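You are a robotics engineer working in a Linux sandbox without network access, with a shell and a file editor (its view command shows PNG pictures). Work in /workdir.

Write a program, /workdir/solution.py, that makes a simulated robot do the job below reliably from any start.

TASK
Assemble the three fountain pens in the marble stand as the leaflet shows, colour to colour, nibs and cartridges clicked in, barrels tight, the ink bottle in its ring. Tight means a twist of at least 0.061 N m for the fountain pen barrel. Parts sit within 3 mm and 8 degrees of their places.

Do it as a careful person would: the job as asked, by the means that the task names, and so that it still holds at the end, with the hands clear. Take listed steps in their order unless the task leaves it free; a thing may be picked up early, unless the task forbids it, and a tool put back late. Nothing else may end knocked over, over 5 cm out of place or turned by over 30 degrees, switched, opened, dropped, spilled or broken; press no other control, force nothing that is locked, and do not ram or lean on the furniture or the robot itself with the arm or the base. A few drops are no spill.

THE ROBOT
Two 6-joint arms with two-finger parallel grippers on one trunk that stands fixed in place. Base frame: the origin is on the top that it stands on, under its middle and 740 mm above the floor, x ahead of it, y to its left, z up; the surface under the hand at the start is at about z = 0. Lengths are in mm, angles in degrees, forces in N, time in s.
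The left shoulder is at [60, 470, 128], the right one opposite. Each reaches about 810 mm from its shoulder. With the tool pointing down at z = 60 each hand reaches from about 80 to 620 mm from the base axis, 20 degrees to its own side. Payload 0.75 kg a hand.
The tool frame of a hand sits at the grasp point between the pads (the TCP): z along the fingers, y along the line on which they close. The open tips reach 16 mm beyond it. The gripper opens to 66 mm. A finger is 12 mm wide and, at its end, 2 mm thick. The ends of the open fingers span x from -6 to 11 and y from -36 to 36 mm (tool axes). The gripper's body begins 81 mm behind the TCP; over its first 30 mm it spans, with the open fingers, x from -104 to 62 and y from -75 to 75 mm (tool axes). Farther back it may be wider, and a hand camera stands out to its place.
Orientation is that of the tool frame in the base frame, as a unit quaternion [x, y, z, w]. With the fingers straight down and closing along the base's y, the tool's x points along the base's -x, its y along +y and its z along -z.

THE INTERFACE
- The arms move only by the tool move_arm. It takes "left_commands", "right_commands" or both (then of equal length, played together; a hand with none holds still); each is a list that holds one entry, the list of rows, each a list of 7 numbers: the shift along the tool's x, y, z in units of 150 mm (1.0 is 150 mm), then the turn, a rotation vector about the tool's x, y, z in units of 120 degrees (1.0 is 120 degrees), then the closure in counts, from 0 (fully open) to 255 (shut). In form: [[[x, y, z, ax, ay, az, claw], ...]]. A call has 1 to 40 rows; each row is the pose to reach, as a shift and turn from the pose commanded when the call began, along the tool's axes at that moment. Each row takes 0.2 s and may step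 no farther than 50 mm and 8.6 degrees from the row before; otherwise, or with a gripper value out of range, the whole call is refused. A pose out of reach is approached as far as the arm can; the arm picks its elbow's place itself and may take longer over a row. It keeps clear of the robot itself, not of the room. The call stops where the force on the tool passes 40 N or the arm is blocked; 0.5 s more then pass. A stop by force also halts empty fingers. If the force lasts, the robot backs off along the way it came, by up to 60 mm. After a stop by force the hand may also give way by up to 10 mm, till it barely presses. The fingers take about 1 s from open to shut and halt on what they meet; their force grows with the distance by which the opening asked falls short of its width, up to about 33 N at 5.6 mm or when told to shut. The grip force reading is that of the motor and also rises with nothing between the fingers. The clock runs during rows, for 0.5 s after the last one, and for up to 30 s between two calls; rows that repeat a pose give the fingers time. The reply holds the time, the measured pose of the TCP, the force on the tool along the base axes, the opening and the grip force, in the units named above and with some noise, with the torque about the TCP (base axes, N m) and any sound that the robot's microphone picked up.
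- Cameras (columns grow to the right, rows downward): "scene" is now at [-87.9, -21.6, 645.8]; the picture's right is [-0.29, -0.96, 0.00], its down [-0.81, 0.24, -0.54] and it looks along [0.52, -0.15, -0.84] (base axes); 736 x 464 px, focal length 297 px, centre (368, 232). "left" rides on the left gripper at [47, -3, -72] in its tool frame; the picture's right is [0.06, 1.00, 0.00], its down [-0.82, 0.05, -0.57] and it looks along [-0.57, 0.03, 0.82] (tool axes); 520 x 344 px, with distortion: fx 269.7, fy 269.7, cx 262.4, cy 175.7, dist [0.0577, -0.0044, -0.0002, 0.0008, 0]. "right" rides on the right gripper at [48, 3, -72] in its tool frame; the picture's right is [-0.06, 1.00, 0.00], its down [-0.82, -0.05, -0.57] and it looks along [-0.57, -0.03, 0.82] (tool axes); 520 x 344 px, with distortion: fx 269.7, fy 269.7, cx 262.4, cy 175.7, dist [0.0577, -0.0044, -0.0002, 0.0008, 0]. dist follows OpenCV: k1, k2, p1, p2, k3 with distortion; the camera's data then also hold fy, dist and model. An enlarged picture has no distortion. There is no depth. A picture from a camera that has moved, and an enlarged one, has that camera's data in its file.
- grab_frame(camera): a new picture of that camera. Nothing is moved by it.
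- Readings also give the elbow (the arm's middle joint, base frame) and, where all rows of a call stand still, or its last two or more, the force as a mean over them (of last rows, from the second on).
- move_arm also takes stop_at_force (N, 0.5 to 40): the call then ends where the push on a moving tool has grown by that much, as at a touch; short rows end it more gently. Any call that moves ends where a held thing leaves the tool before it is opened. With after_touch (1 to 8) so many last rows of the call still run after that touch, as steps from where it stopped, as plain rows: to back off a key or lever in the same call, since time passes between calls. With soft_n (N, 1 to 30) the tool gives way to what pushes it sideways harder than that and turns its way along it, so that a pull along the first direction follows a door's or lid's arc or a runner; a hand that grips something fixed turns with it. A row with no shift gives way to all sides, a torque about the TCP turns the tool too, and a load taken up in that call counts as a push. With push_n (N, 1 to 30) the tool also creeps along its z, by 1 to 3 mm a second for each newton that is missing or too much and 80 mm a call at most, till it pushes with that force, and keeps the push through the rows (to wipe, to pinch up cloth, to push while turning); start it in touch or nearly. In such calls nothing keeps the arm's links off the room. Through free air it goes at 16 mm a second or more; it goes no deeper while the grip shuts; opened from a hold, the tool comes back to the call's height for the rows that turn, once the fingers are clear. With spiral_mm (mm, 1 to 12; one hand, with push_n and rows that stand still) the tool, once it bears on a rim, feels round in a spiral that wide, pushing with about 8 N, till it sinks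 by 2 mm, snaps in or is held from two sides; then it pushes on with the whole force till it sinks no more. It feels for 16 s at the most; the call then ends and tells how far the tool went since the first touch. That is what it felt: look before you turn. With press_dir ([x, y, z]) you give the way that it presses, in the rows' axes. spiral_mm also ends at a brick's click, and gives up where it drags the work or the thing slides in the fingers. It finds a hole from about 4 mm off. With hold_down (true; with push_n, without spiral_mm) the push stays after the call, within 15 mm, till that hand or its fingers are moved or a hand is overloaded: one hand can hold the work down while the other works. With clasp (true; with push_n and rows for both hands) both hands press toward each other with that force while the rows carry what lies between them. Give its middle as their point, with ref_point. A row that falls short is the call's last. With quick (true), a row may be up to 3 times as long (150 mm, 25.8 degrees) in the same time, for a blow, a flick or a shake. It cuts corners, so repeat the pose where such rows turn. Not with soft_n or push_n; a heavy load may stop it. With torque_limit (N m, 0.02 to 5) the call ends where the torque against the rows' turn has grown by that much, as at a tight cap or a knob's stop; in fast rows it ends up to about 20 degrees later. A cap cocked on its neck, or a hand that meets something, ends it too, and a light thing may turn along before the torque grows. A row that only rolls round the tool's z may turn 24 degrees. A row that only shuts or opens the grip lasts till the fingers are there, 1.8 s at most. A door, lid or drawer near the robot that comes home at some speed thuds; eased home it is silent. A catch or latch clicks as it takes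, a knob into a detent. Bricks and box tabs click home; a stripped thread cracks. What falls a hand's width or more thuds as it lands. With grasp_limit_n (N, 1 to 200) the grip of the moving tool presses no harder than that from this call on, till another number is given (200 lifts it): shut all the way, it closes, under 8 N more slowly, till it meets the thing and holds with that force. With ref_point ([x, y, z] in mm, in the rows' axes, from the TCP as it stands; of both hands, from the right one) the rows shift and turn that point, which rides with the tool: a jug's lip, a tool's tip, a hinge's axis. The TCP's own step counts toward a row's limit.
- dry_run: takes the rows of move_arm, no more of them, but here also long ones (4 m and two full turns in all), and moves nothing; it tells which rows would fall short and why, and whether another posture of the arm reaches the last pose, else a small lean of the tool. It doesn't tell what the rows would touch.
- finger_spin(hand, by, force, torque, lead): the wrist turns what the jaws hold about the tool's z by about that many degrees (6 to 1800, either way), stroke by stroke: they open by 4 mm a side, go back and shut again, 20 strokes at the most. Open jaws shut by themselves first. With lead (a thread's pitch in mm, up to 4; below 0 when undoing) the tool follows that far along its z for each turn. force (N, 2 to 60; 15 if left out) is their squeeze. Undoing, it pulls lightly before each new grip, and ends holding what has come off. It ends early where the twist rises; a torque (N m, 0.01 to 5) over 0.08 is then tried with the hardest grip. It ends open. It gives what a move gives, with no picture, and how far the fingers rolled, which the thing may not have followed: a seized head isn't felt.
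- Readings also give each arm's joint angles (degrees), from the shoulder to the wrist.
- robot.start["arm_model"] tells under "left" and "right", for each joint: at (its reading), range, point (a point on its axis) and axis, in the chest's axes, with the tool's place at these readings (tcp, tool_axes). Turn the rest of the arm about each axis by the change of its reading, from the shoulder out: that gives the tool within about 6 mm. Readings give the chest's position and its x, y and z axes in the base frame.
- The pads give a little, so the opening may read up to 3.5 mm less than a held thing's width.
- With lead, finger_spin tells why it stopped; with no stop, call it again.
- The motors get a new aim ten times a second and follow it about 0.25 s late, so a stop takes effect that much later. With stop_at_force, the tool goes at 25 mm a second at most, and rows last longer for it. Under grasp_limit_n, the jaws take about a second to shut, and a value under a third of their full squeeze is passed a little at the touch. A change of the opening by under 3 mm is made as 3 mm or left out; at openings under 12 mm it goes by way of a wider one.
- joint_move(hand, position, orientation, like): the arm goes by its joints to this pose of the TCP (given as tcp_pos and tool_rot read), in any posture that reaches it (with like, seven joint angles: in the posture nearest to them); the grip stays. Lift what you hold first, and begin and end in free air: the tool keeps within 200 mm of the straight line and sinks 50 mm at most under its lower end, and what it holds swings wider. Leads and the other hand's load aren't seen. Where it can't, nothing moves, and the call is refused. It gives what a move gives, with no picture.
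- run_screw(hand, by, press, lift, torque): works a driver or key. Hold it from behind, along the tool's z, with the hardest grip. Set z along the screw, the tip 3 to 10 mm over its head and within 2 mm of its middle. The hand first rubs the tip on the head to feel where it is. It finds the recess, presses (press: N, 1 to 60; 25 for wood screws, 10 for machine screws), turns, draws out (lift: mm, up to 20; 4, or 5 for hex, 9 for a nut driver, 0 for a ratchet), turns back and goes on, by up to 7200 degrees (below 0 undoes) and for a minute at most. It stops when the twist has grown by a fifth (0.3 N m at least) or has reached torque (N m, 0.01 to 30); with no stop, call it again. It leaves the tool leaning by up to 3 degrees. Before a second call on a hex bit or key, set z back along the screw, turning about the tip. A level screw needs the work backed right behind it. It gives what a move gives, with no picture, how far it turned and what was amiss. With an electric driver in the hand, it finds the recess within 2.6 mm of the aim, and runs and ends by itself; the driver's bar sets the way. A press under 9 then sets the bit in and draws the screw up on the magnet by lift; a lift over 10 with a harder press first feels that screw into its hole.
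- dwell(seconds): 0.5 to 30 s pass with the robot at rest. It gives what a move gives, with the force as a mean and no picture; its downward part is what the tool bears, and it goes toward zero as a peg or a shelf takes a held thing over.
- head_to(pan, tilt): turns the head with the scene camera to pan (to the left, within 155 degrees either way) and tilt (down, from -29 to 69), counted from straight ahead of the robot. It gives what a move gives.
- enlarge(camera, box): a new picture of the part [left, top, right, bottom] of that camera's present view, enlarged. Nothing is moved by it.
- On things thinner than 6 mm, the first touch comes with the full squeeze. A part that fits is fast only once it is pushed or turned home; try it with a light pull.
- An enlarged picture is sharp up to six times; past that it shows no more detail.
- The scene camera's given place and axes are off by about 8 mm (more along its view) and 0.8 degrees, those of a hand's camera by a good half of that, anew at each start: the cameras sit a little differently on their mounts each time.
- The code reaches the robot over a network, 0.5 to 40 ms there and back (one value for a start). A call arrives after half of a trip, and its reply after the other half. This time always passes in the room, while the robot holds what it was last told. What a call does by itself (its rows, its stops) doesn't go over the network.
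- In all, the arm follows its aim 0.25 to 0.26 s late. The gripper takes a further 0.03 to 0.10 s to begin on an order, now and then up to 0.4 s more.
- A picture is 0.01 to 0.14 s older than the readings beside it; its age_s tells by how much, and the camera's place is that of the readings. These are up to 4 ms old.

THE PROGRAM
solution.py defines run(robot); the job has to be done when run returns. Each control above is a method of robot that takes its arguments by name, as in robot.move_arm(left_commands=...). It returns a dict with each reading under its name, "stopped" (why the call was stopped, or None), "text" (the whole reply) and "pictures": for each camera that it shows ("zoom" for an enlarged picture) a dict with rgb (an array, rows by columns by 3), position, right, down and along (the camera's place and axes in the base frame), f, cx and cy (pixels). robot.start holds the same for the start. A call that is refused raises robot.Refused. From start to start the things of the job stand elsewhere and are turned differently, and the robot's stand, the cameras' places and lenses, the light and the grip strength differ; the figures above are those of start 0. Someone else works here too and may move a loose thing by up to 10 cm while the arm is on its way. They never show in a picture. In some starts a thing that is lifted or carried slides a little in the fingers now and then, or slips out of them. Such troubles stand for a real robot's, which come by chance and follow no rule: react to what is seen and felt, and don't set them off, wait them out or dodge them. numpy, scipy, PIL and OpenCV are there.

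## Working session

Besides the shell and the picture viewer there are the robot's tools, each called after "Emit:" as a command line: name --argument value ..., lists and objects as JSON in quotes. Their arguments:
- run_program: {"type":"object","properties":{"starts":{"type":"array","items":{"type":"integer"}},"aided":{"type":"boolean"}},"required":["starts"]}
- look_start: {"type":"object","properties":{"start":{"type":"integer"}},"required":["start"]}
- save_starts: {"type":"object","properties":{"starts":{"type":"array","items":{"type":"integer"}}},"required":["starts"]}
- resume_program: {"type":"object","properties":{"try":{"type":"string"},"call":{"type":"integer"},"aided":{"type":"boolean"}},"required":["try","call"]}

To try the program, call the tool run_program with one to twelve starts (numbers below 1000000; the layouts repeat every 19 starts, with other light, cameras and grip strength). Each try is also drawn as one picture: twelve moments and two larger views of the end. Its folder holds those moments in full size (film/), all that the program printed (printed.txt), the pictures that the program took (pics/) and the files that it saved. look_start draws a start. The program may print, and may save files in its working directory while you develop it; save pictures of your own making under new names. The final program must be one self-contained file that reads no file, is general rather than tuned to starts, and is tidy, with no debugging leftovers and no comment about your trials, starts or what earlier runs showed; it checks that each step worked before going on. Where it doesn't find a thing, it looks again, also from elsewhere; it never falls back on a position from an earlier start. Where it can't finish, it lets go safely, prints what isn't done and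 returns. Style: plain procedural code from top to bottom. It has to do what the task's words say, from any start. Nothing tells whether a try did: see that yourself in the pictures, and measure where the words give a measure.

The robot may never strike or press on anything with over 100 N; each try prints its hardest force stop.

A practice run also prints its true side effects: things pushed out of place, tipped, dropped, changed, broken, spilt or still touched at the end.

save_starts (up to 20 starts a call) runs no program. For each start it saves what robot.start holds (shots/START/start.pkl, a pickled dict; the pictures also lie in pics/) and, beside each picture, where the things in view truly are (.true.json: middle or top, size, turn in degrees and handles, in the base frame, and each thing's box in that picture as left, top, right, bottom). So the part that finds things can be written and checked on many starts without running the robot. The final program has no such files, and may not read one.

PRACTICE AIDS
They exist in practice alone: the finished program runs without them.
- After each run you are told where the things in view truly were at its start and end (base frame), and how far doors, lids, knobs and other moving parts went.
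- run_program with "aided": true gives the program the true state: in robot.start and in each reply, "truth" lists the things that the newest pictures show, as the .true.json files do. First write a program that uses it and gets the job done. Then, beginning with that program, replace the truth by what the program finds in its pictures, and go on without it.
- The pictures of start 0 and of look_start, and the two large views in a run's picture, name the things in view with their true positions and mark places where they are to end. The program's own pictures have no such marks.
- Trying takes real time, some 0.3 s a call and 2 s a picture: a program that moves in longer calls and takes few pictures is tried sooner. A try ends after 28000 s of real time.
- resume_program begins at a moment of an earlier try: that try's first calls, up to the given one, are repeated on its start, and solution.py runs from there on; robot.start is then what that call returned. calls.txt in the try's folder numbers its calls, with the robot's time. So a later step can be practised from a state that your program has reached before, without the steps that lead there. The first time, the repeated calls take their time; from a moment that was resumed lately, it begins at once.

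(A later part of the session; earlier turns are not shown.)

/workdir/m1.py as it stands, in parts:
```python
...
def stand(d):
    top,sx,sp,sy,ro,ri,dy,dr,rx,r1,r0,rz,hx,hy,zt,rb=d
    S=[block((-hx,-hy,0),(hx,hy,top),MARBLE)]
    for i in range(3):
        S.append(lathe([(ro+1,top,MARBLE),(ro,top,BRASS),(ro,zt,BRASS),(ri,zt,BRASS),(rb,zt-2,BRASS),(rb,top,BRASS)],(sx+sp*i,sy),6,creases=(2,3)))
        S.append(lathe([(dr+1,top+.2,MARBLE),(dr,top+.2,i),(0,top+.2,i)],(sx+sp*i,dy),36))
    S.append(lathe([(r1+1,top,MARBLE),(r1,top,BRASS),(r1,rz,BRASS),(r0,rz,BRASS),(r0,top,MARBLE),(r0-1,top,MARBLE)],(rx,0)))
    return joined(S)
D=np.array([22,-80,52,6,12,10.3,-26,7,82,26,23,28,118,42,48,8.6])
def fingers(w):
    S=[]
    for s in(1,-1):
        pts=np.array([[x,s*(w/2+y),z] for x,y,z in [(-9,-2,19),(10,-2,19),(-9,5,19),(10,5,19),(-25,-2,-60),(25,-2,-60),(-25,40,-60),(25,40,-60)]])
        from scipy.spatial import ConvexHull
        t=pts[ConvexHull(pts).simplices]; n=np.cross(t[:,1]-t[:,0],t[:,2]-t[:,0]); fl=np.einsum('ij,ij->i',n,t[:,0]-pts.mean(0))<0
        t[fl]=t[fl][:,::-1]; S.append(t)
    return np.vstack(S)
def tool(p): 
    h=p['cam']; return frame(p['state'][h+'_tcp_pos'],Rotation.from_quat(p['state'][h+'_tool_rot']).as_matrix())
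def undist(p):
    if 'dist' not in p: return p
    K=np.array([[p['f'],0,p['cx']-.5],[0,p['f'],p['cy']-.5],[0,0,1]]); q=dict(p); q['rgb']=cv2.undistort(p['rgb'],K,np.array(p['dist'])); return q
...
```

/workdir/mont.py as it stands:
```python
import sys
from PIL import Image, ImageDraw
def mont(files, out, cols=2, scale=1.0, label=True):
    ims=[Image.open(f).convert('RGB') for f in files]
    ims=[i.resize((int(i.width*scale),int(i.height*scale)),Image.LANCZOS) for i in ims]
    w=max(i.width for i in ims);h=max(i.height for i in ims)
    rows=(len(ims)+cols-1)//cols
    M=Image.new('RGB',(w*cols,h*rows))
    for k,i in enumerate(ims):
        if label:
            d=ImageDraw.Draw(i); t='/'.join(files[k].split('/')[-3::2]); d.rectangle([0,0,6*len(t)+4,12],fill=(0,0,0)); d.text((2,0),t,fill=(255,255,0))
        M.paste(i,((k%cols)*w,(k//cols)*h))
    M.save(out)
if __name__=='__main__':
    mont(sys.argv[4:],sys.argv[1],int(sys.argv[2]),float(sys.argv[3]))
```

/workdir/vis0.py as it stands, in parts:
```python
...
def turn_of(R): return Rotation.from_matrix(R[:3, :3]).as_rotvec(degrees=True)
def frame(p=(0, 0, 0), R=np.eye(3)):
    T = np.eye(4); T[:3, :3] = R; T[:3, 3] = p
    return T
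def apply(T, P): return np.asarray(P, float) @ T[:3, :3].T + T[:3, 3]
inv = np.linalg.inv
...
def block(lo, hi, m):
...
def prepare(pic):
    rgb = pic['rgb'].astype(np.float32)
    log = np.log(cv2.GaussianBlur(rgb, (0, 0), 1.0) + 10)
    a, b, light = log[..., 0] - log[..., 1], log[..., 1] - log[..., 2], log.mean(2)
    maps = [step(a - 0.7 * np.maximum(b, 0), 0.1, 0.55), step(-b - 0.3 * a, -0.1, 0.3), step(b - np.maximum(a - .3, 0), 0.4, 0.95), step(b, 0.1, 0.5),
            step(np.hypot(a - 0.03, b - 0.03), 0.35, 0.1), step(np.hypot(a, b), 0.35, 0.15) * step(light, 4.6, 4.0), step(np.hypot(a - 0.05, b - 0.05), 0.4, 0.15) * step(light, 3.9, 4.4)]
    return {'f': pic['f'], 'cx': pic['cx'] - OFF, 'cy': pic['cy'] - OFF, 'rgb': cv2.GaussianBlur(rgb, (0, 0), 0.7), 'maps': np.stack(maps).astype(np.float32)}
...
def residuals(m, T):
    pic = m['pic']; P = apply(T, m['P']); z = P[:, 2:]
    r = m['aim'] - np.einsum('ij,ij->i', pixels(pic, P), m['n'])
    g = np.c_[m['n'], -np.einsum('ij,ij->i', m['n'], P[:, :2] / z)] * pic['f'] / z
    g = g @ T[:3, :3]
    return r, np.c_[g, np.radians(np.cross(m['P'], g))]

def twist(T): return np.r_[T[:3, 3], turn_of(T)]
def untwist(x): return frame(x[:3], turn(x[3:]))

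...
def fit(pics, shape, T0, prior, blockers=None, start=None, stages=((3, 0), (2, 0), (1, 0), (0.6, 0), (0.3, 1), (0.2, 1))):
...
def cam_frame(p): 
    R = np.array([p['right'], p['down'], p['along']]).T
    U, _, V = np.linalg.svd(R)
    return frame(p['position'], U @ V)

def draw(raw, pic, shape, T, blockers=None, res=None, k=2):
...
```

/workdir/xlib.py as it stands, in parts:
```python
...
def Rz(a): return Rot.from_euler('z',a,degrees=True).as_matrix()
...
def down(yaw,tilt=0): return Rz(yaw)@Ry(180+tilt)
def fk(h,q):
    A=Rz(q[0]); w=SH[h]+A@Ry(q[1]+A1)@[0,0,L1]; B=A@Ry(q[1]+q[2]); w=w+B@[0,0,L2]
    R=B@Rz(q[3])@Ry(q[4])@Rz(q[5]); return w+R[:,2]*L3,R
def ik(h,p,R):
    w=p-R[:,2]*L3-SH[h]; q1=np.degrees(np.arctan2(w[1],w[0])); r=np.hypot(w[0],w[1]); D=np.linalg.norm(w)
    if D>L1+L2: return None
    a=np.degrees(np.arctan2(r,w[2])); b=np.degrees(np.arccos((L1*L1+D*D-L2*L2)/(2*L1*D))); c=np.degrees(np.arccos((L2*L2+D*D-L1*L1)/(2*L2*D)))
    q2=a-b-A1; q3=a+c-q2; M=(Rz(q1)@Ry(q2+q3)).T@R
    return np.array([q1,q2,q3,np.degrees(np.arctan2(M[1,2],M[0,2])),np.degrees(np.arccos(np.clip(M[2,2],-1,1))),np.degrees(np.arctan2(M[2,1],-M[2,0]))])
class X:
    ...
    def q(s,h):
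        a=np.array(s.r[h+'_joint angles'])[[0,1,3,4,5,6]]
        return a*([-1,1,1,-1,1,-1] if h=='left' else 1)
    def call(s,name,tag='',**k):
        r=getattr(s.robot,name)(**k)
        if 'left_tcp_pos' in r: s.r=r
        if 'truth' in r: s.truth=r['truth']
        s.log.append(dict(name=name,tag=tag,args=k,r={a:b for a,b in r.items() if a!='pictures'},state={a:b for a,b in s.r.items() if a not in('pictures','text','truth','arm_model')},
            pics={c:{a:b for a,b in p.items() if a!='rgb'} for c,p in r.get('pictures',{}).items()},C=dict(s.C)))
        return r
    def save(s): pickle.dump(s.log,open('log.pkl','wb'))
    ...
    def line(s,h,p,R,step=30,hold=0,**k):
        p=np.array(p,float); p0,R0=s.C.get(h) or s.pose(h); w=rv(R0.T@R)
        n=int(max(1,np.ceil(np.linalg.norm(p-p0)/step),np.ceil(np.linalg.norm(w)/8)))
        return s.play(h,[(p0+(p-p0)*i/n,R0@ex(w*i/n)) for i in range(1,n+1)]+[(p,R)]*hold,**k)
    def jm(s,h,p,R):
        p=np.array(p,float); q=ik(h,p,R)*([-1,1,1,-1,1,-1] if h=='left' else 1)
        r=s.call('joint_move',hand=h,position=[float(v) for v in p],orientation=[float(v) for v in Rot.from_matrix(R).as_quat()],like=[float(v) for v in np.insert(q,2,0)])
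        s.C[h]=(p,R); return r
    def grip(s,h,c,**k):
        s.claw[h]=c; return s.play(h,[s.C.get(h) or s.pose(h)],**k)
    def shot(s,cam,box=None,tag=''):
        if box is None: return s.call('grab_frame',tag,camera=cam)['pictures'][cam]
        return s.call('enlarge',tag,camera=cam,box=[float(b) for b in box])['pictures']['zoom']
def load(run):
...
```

View /workdir/tmp/a.png

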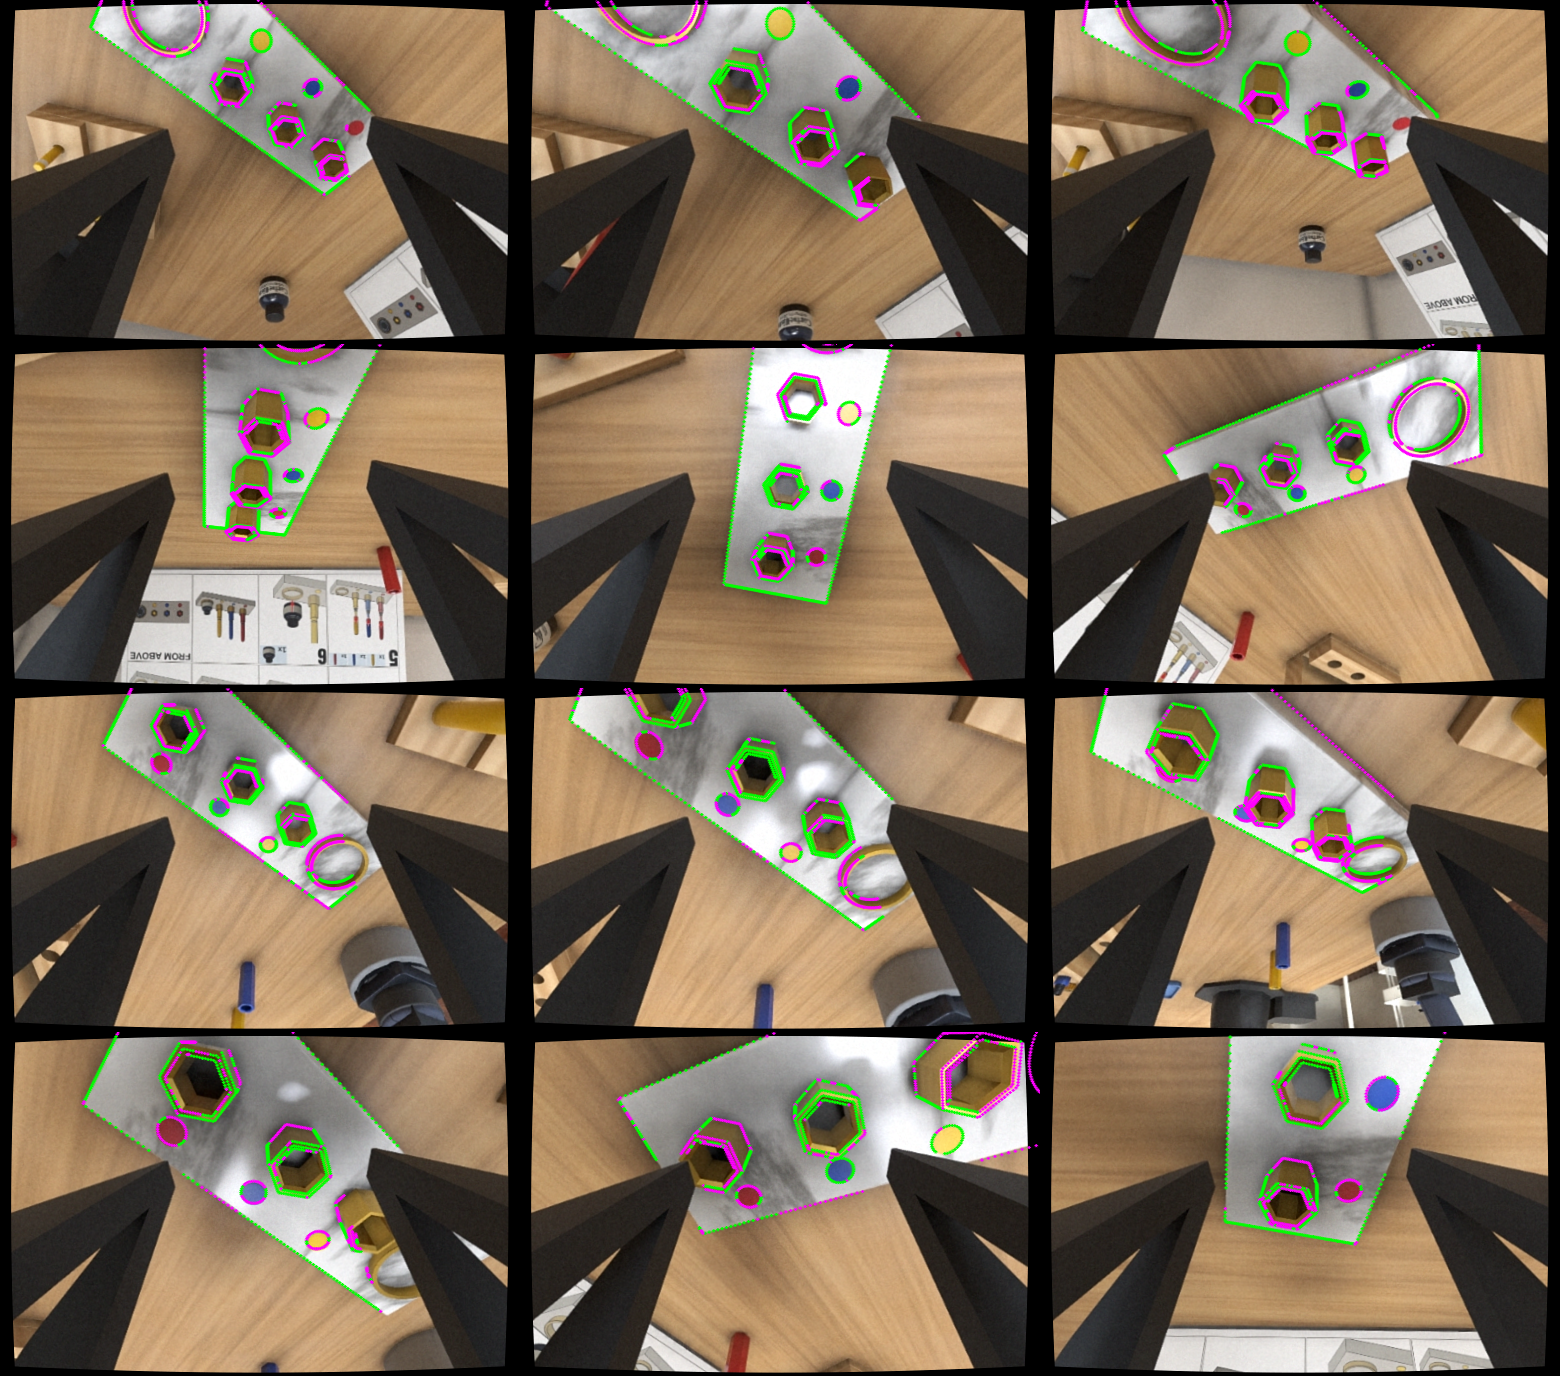

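```bash
cd /workdir; cat > ba.py <<'EOF'
from vis0 import *
def bundle(shapef,D,views,free,stages,iters=6,sig=2.0,prior=np.diag([1/400]*3+[1/25]*3),verbose=True):
    """views: list of dict(pics,T,B). refines dims D (free indices) and poses."""
    D=np.array(D,float); D0=D.copy()
    for it in range(iters):
        S=shapef(D); dS=[]
        for k in free:
            for e in (1e-4,-1e-4):
                d=D.copy(); d[k]+=e; E=shapef(d)['edges']
                if E.shape==S['edges'].shape: break
            dS.append((E[:,:3]-S['edges'][:,:3])/e)
        dS=np.stack(dS,-1); H=np.eye(len(free))/sig**2; b=H@(D0-D)[free]; ms=[]; keep=[]
        for v in views:
            pr=v.get('prior',prior)
            r=fit(v['pics'],S,v.get('T0',v['T']),pr,v.get('B'),v['T'],stages=stages); v['T']=r['T']; v['res']=r; ms.append(r['match'])
            A=np.zeros((6+len(free),)*2); c=np.zeros(6+len(free)); A[:6,:6]=pr; c[:6]=-pr@twist(inv(v.get('T0',v['T']))@v['T'])
            for m in r['M']:
                res,J=residuals(m,v['T']); J=np.c_[J,np.einsum('ij,ijk->ik',J[:,:3],dS[m['index']])]
                w=m['strength']/(1+(res/1.0)**2)**2*m['weight']; A+=J.T@(J*w[:,None]); c+=J.T@(w*res)
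            K=np.linalg.solve(A[:6,:6],A[:6,6:]); H+=A[6:,6:]-A[6:,:6]@K; b+=c[6:]-K.T@c[:6]; keep.append(K)
        dx=np.linalg.solve(H,b); D[free]+=dx
        for v,K in zip(views,keep): v['T']=v['T']@untwist(-K@dx)
        if verbose and (it%3==0 or it==iters-1): print(it,'match %.3f'%np.mean(ms),D)
    print('sd',np.sqrt(np.diag(inv(H))))
    return D
EOF
cat > m2.py <<'EOF'
from m1 import *
from ba import bundle
import pickle
L,P=load('runs/005_start0'); V=[]
for i,T in pickle.load(open('tmp/T.pkl','rb')):
    raws=[undist(P[i])]+([P[i+1]] if P[i]['tag']=='sock' else [])
    V.append(dict(i=i,raws=raws,pics=[prepare(p) for p in raws],T=T,B=apply(inv(cam_frame(P[i]))@tool(P[i]),fingers(66))))
free=[0,1,2,3,4,6,7,8,9,10,11,13,14]
D1=bundle(stand,D,V,free,((2,0),(1,0),(.7,1)),6)
D1=bundle(stand,D1,V,free+[5,15],((.6,1),(.4,1)),9)
pickle.dump([(v['i'],v['T']) for v in V],open('tmp/T2.pkl','wb'))
S=stand(D1)
ims=[draw(v['raws'][k],v['pics'][k],S,v['T'],v['B'],v['res'],2)[:,130:910] for v,k in ((V[21],1),(V[22],1),(V[14],0),(V[19],0))]
cv2.imwrite('tmp/a.png',np.vstack([np.hstack(ims[:2]),np.hstack(ims[2:])])[:,:,::-1])
EOF
python3 m2.py
```

```text
0 match 0.704 [ 21.72 -80.33  52.01   5.85  11.97  10.3  -26.23   6.94  82.09  26.06  22.92  29.01 118.    41.77  47.39   8.6 ]
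3 match 0.810 [ 21.59 -80.53  52.13   5.85  11.99  10.3  -26.3    6.95  82.34  25.99  22.87  29.64 118.    41.74  46.51   8.6 ]
5 match 0.815 [ 21.57 -80.62  52.19   5.87  12.03  10.3  -26.29   6.96  82.31  25.97  22.87  29.68 118.    41.73  45.96   8.6 ]
sd [0.1  0.04 0.02 0.02 0.01 0.02 0.01 0.04 0.03 0.02 0.12 0.02 0.11]
0 match 0.875 [ 21.5  -80.68  52.31   5.89  12.08  10.45 -26.32   6.98  82.42  25.97  22.86  29.58 118.    41.8   45.66   8.65]
3 match 0.883 [ 21.49 -80.74  52.35   5.9   12.1   10.51 -26.34   6.99  82.44  25.99  22.86  29.56 118.    41.82  45.59   8.68]
6 match 0.883 [ 21.49 -80.76  52.35   5.9   12.1   10.51 -26.35   6.99  82.44  25.99  22.86  29.56 118.    41.83  45.59   8.68]
8 match 0.883 [ 21.5  -80.76  52.35   5.9   12.1   10.52 -26.35   6.99  82.43  25.99  22.86  29.57 118.    41.83  45.6    8.68]
sd [0.1  0.04 0.02 0.02 0.01 0.02 0.01 0.04 0.03 0.02 0.11 0.01 0.1  0.01 0.01]
```

View /workdir/tmp/a.png

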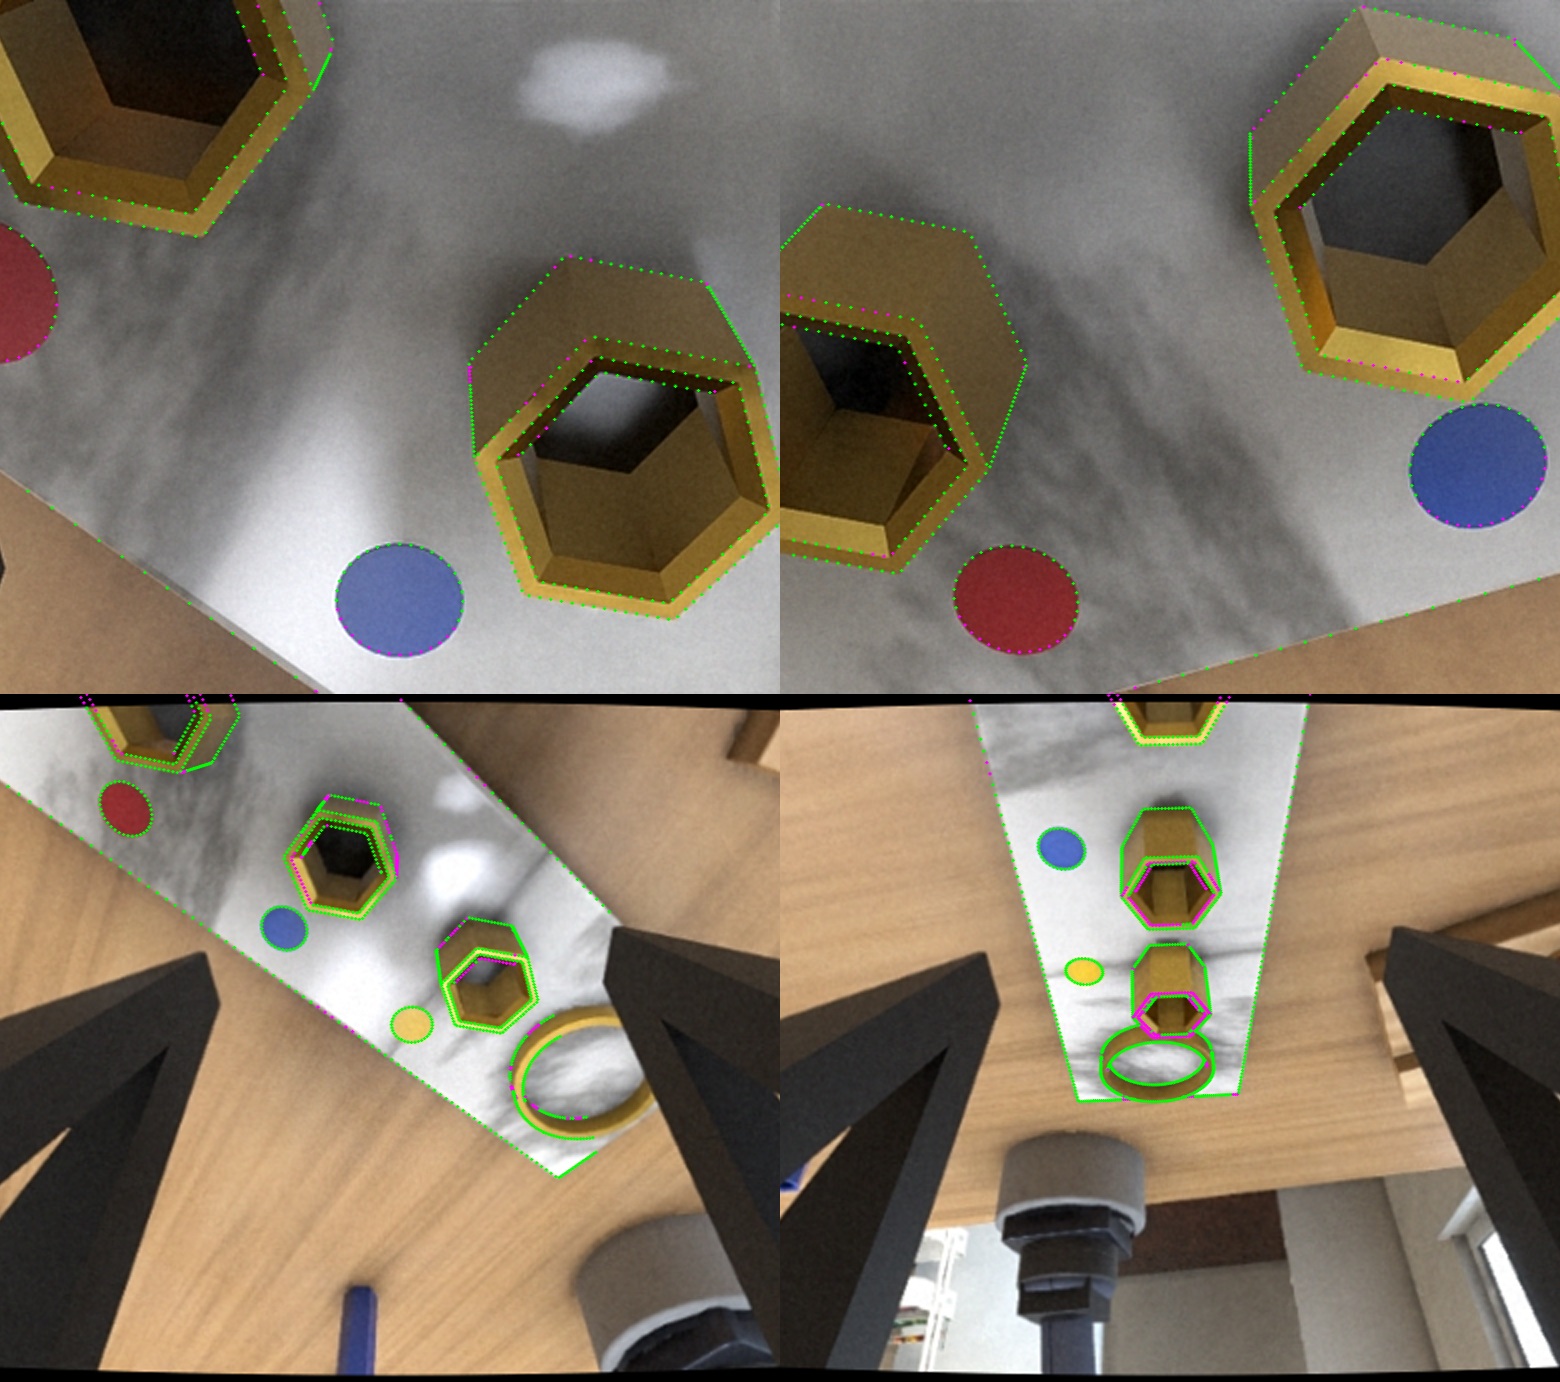

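```bash
cd /workdir; python3 - <<'EOF'
import re
s=open('m1.py').read()
s=s.replace("hx,hy,zt,rb=d","hx,hy,zt,rb,zb=d").replace("block((-hx,-hy,0)","block((-hx,-hy,zb)").replace("D=np.array([22,-80,52,6,12,10.3,-26,7,82,26,23,28,118,42,48,8.6])","D=np.array([24,-80.2,52,5.9,12,10.45,-26.1,7,81.9,25.8,22.7,32,117.3,41.55,48,8.62,2.4])")
open('m1.py','w').write(s)
EOF
cat > m2.py <<'EOF'
from m1 import *
from ba import bundle
import pickle
L,P=load('runs/005_start0'); V=[]
for i,T in pickle.load(open('tmp/T2.pkl','rb')):
    raws=[undist(P[i])]+([P[i+1]] if P[i]['tag']=='sock' else [])
    V.append(dict(i=i,raws=raws,pics=[prepare(p) for p in raws],T=T@frame((0,0,-2.4)),B=apply(inv(cam_frame(P[i]))@tool(P[i]),fingers(66))))
free=[0,1,3,4,5,6,7,8,9,10,11,12,13,15,16]
D1=bundle(stand,D,V,free,((2,0),(1,0),(.7,1)),1)
D1=bundle(stand,D1,V,free,((.6,1),(.4,1)),7)
pickle.dump([(v['i'],v['T'],v['res']['info']) for v in V],open('tmp/T3.pkl','wb'))
EOF
python3 m2.py
cat > m3.py <<'EOF'
from m1 import *
import xlib,pickle
from scipy.optimize import least_squares
L,P=load('runs/005_start0'); O=[(P[i],T,I) for i,T,I in pickle.load(open('tmp/T3.pkl','rb')) if P[i]['cam']=='right']
def qof(p): return np.array(p['state']['right_joint angles'])[[0,1,3,4,5,6]]
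M=[inv(tool(p))@cam_frame(p) for p,_,_ in O]; print('mount spread',np.std([twist(inv(M[0])@m) for m in M],0))
M0=M[0]@untwist(np.mean([twist(inv(M[0])@m) for m in M],0))
def pred(x,p,extra=0):
    t=cam_frame(p)@inv(M0); q=xlib.ik('right',t[:3,3],t[:3,:3])
    d=x[:6]+extra
    return frame(*xlib.fk('right',q+d))@M0@untwist(x[6:12])
def res(x):
    W=frame((226+x[12],-106+x[13],0),Rz(169+x[14]))
    r=[]
    for p,T,_ in O:
        C=W@inv(T); A=pred(x,p)
        r.append(np.r_[(C@inv(M0))[:3,3]-(A@inv(M0))[:3,3],turn_of(C@inv(A))*3])
    return np.r_[np.ravel(r),x[:6]/3,x[6:9]/4,x[9:12]/.5,x[12:15]/.3]
s=least_squares(res,np.zeros(15)); print(s.x); r=s.fun[:6*len(O)].reshape(-1,6)/[1,1,1,3,3,3]
W=frame((226+s.x[12],-106+s.x[13],0),Rz(169+s.x[14])); prev=None
for (p,T,I),e in zip(O,r):
    t=W@inv(T)@inv(M0@untwist(s.x[6:12])); t0=cam_frame(p)@inv(M0); q=xlib.ik('right',t0[:3,3],t0[:3,:3])
    print(e,'dq',xlib.ik('right',t[:3,3],t[:3,:3])-q,'move',np.round(q-prev) if prev is not None else '',np.round(q[3:])); prev=q
print(r.std(0))
EOF
python3 m3.py
```

```text
0 match 0.841 [ 24.   -80.18  52.     5.87  12.01  10.45 -26.15   6.95  81.91  25.81  22.7   32.01 117.23  41.54  48.     8.62   2.62]
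sd [0.04 0.04 0.02 0.01 0.01 0.02 0.01 0.04 0.03 0.03 0.07 0.04 0.02 0.01 0.11]
0 match 0.883 [ 24.04 -80.19  52.     5.86  12.01  10.45 -26.16   6.95  81.9   25.81  22.71  32.05 117.22  41.54  48.     8.62   2.69]
3 match 0.883 [ 24.07 -80.21  52.     5.86  12.02  10.44 -26.17   6.94  81.88  25.82  22.71  32.08 117.21  41.54  48.     8.62   2.72]
6 match 0.883 [ 24.07 -80.22  52.     5.86  12.02  10.44 -26.17   6.94  81.88  25.82  22.71  32.08 117.2   41.54  48.     8.62   2.72]
sd [0.04 0.04 0.02 0.01 0.01 0.02 0.01 0.04 0.03 0.03 0.07 0.04 0.01 0.01 0.1 ]
mount spread [0.26 0.2  0.22 0.08 0.06 0.06]
[ 0.72  0.59 -0.5  -2.44  0.53 -1.45 -2.23 -0.61  6.32  0.24 -0.02 -0.03 -0.07 -0.27  0.31]
[-0.04  0.14 -0.02  0.04  0.17 -0.05] dq [ 0.65  0.64 -0.57 -2.27  0.59 -1.5 ] move  [ 0. 80. 60.]
[ 0.12  0.51 -0.24 -0.23 -0.01  0.01] dq [ 0.77  0.84 -0.8  -2.53  0.79 -1.4 ] move [ 8.  1. -3.  0.  2. 68.] [  0.  83. 128.]
[ 0.14  0.35  0.14 -0.42  0.13 -0.08] dq [ 0.74  0.94 -1.01 -2.47  1.14 -1.36] move [ -2.   0.  10.  -0. -10.  -2.] [  0.  73. 127.]
[ 0.83  0.59  0.16 -0.51  0.17  0.06] dq [ 0.62  1.11 -1.3  -2.45  1.26 -1.83] move [ 11.  15. -22. -13.  22.  12.] [-13.  95. 138.]
[-0.4   0.17 -0.02  0.07 -0.02 -0.07] dq [ 0.77  0.52 -0.4  -2.41  0.4  -1.36] move [-24. -24.  33.  33. -30. -32.] [ 20.  65. 107.]
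[ 0.09  0.03 -0.4   0.07 -0.03 -0.04] dq [ 0.71  0.56 -0.39 -2.45  0.37 -1.4 ] move [ 16.   3. -12. -20.  16. -37.] [ 0. 81. 70.]
[ 0.12 -0.32 -0.04  0.09 -0.02 -0.04] dq [ 0.67  0.48 -0.35 -2.42  0.39 -1.45] move [ -2.   4.   5.   0. -10.  -3.] [ 0. 71. 67.]
[ 0.83 -0.63 -0.5   0.15  0.01  0.07] dq [ 0.57  0.42 -0.18 -2.47  0.16 -1.53] move [ 17.  -4.   7. -21.  -2.  24.] [-21.  69.  91.]
[ 0.05  0.4   0.56  0.03  0.18 -0.1 ] dq [ 0.66  0.67 -0.7  -2.27  0.71 -1.4 ] move [-29.  12. -21.  37.  21. -38.] [16. 90. 54.]
[ 0.12 -0.33 -0.42  0.16  0.04  0.07] dq [ 0.63  0.46 -0.26 -2.35  0.27 -1.62] move [ 11. -14.  13. -16. -10. -48.] [ 0. 80.  6.]
[ 0.15 -0.28 -0.17  0.2   0.02  0.07] dq [ 0.63  0.44 -0.27 -2.34  0.26 -1.63] move [-0.  5.  3.  0. -9. -0.] [ 0. 71.  6.]
[-0.14 -0.58 -0.87  0.15 -0.1  -0.06] dq [ 0.75  0.46 -0.14 -2.57  0.13 -1.26] move [  2. -20.  24.  -4. -23.   4.] [-3. 48. 10.]
[ 0.5   0.77  0.75 -0.23  0.23 -0.04] dq [ 0.66  1.   -1.25 -2.35  1.17 -1.49] move [ -3.  38. -54.   5.  55.  -5.] [  1. 103.   5.]
[-0.13 -0.14 -0.48  0.12  0.01  0.09] dq [ 0.69  0.5  -0.29 -2.38  0.3  -1.56] move [ -3. -21.  24.  -2. -22. -63.] [ -0.  81. -58.]
[-0.05  0.09 -0.33  0.19 -0.08  0.  ] dq [ 0.73  0.48 -0.29 -2.44  0.21 -1.43] move [  2.   3.   5.   0. -10.   2.] [ -0.  71. -56.]
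[-0.89 -0.08 -0.14  0.21 -0.4  -0.12] dq [ 0.92  0.21  0.   -2.55 -0.09 -1.26] move [-16.  -8.  11.  21.  -7. -24.] [ 21.  64. -80.]
[ 0.45  0.1   0.24 -0.29 -0.01  0.01] dq [ 0.7   0.81 -0.83 -2.54  0.9  -1.57] move [ 27.  19. -30. -35.  29.  36.] [-14.  93. -45.]
[-0.26  0.63  0.01 -0.23 -0.16 -0.  ] dq [ 0.91  0.76 -0.73 -2.68  0.73 -1.22] move [-13.  -9.   7.  14. -11. -64.] [   0.   82. -109.]
[-0.06  0.19  0.27 -0.23 -0.18 -0.  ] dq [ 0.87  0.68 -0.68 -2.71  0.76 -1.22] move [  2.  -0.   9.  -0. -10.   2.] [   0.   72. -106.]
[-0.64  0.92  0.8  -0.17 -0.33 -0.06] dq [ 1.01  0.52 -0.63 -2.72  0.54 -1.  ] move [-14.   8. -12.  17.  14. -17.] [  17.   86. -123.]
[ 0.67  0.04 -0.3  -0.3  -0.1   0.02] dq [ 0.7   0.8  -0.69 -2.58  0.76 -1.53] move [ 29. -10.  13. -37. -12.  37.] [-20.  74. -86.]
[-0.31  0.04  0.05  0.16 -0.16 -0.03] dq [ 0.79  0.43 -0.27 -2.51  0.25 -1.31] move [-18.   6.  -1.  20.  -5.  26.] [ -0.  69. -61.]
[-0.16  0.09  0.39  0.2  -0.03 -0.02] dq [ 0.71  0.44 -0.36 -2.37  0.34 -1.46] move [-0.  0. -0.  0. -0. 60.] [ 0. 69. -1.]
[-0.16  0.31  0.7   0.    0.03 -0.07] dq [ 0.75  0.58 -0.63 -2.41  0.68 -1.37] move [-1.  0. -0.  0.  0. 59.] [ 0. 69. 58.]
[0.41 0.39 0.42 0.22 0.15 0.06]
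```

```bash
cd /workdir
cat > exp.py <<'EOF'
def run(robot):
    x=X(robot)
    def look(h,T,yaw,tilt,dist,tag,off=-15):
        R=down(yaw,tilt); d=np.array([-np.sin(np.radians(35+off)),0,np.cos(np.radians(35+off))])
        P=np.array(T)-R@(d*dist+[47,0,-72])
        q=ik(h,P,R)
        if q is None or abs(q[5])>170 or q[4]>124 or q[4]<15 or P[2]<110 or P[0]>360: return
        x.line(h,P,R,hold=1)
        x.shot(h,[0,0,520,344],tag=tag)
    S=[t for t in x.truth if 'stand' in t['name']][0]['centre']
    for h,yaws,sg in(('right',(-40,20,80,140),-1),('left',(40,-20,-80,-140),1)):
        x.jm(h,[280,200*sg,230],down(yaws[0]))
        for yaw in yaws:
            for tilt,dist in ((0,300),(0,175),(-25,230),(25,230)):
                look(h,S,yaw,tilt,dist,'stand')
        x.line(h,[280,200*sg,230],down(-90*sg))
        x.line(h,[250,330*sg,230],down(-90*sg))
        for c in (0,60,120,160,195,225,255):
            x.grip(h,c); x.call('dwell',seconds=.5); x.shot(h,[0,0,520,344],tag='fing'); 
            if c>100: x.shot(h,[156,80,364,218],tag='fingz')
        x.grip(h,120)
    x.line('left',[280,100,230],down(0))
    x.call('head_to',pan=10,tilt=40)
    for yaw in (0,-45,-90,-135):
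        x.line('left',[280,100,230],down(yaw)); x.shot('scene',[220,40,520,260],tag='body')
    x.save()
EOF
cat xlib.py exp.py > solution.py
```

```text
(no output)
```

Emit:
run_program --starts '[1,9]' --aided true

```text
start 1: the program ran to its end; ended at 95 s after 114 calls; force stops 0; side effects: none; picture: runs/006_start1/film.png
truly, at the start (base frame, mm): marble pen stand middle [294.0, -30.0, 24.0], turned -89.0 degrees; fountain pen cap middle [152.0, 173.0, 29.0], turned -117.0 degrees; fountain pen cap middle [168.0, -119.0, 29.0], turned -53.0 degrees; fountain pen cap middle [83.0, 0.0, 29.0], turned 92.0 degrees; ink bottle middle [430.0, -2.0, 27.0], turned -28.0 degrees; nib section middle [323.0, 185.0, 44.0], turned 80.0 degrees; ink cartridge middle [86.0, -274.0, 37.0], turned 85.0 degrees; fountain pen barrel middle [147.0, -235.0, 57.0], turned 85.0 degrees; nib section middle [339.0, 274.0, 44.0], turned 80.0 degrees; ink cartridge middle [90.0, -229.0, 37.0], turned 85.0 degrees; fountain pen barrel middle [143.0, -280.0, 57.0], turned 85.0 degrees; nib section middle [331.0, 229.0, 44.0], turned 80.0 degrees; fountain pen barrel middle [151.0, -190.0, 57.0], turned 85.0 degrees; letter block middle [313.0, 515.0, 21.0], turned -90.0 degrees; thumb nut middle [405.0, 540.0, 7.0], turned 90.0 degrees; blue type tray middle [280.0, 490.0, 6.0], turned -90.0 degrees
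truly, at the end (base frame, mm): marble pen stand middle [294.0, -30.0, 24.0], turned -89.0 degrees; fountain pen cap middle [152.0, 173.0, 29.0], turned -117.0 degrees; fountain pen cap middle [168.0, -119.0, 29.0], turned -53.0 degrees; fountain pen cap middle [83.0, 0.0, 29.0], turned 92.0 degrees; ink bottle middle [430.0, -2.0, 27.0], turned -28.0 degrees; nib section middle [323.0, 185.0, 44.0], turned 80.0 degrees; ink cartridge middle [86.0, -274.0, 37.0], turned 85.0 degrees; fountain pen barrel middle [147.0, -235.0, 57.0], turned 85.0 degrees; nib section middle [339.0, 274.0, 44.0], turned 80.0 degrees; ink cartridge middle [90.0, -229.0, 37.0], turned 85.0 degrees; fountain pen barrel middle [143.0, -280.0, 57.0], turned 85.0 degrees; nib section middle [331.0, 229.0, 44.0], turned 80.0 degrees; fountain pen barrel middle [151.0, -190.0, 57.0], turned 85.0 degrees; nib holder middle [301.0, 235.0, 27.0], turned -100.0 degrees; cartridge holder middle [120.0, -232.0, 16.0], turned -95.0 degrees; fountain pen leaflet middle [597.0, -40.0, 133.0], turned -97.0 degrees

start 9: the program ran to its end; ended at 86 s after 108 calls; force stops 2, the hardest at 40 N; side effects: none; picture: runs/006_start9/film.png
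truly, at the start (base frame, mm): marble pen stand middle [308.0, -1.0, 24.0], turned -179.0 degrees; fountain pen cap middle [416.0, 278.0, 29.0], turned 144.0 degrees; fountain pen cap middle [394.0, -100.0, 29.0], turned -80.0 degrees; fountain pen cap middle [366.0, 73.0, 29.0], turned -4.0 degrees; ink bottle middle [129.0, -71.0, 27.0], turned 171.0 degrees; nib section middle [189.0, 159.0, 44.0], turned 110.0 degrees; ink cartridge middle [282.0, -235.0, 37.0], turned 106.0 degrees; fountain pen barrel middle [324.0, -177.0, 57.0], turned 106.0 degrees; nib section middle [159.0, 243.0, 44.0], turned 110.0 degrees; ink cartridge middle [269.0, -192.0, 37.0], turned 106.0 degrees; fountain pen barrel middle [336.0, -220.0, 57.0], turned 106.0 degrees; nib section middle [174.0, 201.0, 44.0], turned 110.0 degrees; ink cartridge middle [257.0, -149.0, 37.0], turned 106.0 degrees; fountain pen barrel middle [312.0, -133.0, 57.0], turned 106.0 degrees; cartridge holder middle [298.0, -184.0, 16.0], turned -74.0 degrees; nib holder middle [146.0, 191.0, 27.0], turned -70.0 degrees
truly, at the end (base frame, mm): marble pen stand middle [308.0, -1.0, 24.0], turned -179.0 degrees; fountain pen cap middle [416.0, 278.0, 29.0], turned 144.0 degrees; fountain pen cap middle [394.0, -100.0, 29.0], turned -80.0 degrees; fountain pen cap middle [366.0, 73.0, 29.0], turned -4.0 degrees; ink bottle middle [129.0, -71.0, 27.0], turned 171.0 degrees; nib section middle [189.0, 159.0, 44.0], turned 110.0 degrees; ink cartridge middle [282.0, -235.0, 37.0], turned 106.0 degrees; fountain pen barrel middle [324.0, -177.0, 57.0], turned 106.0 degrees; nib section middle [159.0, 243.0, 44.0], turned 110.0 degrees; ink cartridge middle [269.0, -192.0, 37.0], turned 106.0 degrees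; fountain pen barrel middle [336.0, -220.0, 57.0], turned 106.0 degrees; nib section middle [174.0, 201.0, 44.0], turned 110.0 degrees; ink cartridge middle [257.0, -149.0, 37.0], turned 106.0 degrees; fountain pen barrel middle [312.0, -133.0, 57.0], turned 106.0 degrees; nib holder middle [146.0, 191.0, 27.0], turned -70.0 degrees; cartridge holder middle [298.0, -184.0, 16.0], turned -74.0 degrees
STOP stopped in row 5 (right hand): the arm was blocked; the commanded pose is now the measured one
STOP stopped in row 6 (right hand): the force on the tool passed its limit at 40 N (the readings are from after the stop) (hand on the other arm); the commanded pose is now the measured one
STOP stopped in row 6 (right hand): the force on the tool passed its limit at 40 N (the readings are from after the stop) (hand on the other arm); the commanded pose is now the measured one
```

```bash
cd /workdir; ls runs; R=$(ls -d runs/* | tail -1); cat $R/printed.txt; python3 - <<EOF
from xlib import *
from mont import mont
L,P=load('$R')
print([(i,p['tag'],p['state'].get(p['cam']+'_width')) for i,p in enumerate(P) if p['tag']!='stand'])
F=[p['file'] for p in P if p['tag'].startswith('fing')]
mont([F[0],F[2],F[3],F[6],F[7],F[11]]+[p['file'] for p in P if p['tag']=='body'],'tmp/a.png',3,0.8)
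EOF
```

```text
001_start0
003_start0
004_start0
005_start0
006_start1
006_start9
STOP stopped in row 5 (right hand): the arm was blocked; the commanded pose is now the measured one
STOP stopped in row 6 (right hand): the force on the tool passed its limit at 40 N (the readings are from after the stop) (hand on the other arm); the commanded pose is now the measured one
STOP stopped in row 6 (right hand): the force on the tool passed its limit at 40 N (the readings are from after the stop) (hand on the other arm); the commanded pose is now the measured one
[(10, 'fing', 65.9), (11, 'fing', 49.9), (12, 'fing', 35.0), (13, 'fingz', 35.0), (14, 'fing', 25.0), (15, 'fingz', 25.0), (16, 'fing', 16.0), (17, 'fingz', 16.0), (18, 'fing', 8.0), (19, 'fingz', 8.0), (20, 'fing', 0.0), (21, 'fingz', 0.0), (31, 'fing', 65.9), (32, 'fing', 49.9), (33, 'fing', 35.0), (34, 'fingz', 35.0), (35, 'fing', 25.0), (36, 'fingz', 25.0), (37, 'fing', 16.0), (38, 'fingz', 16.0), (39, 'fing', 8.0), (40, 'fingz', 8.0), (41, 'fing', 0.0), (42, 'fingz', 0.0), (43, 'body', None), (44, 'body', None), (45, 'body', None), (46, 'body', None)]
```

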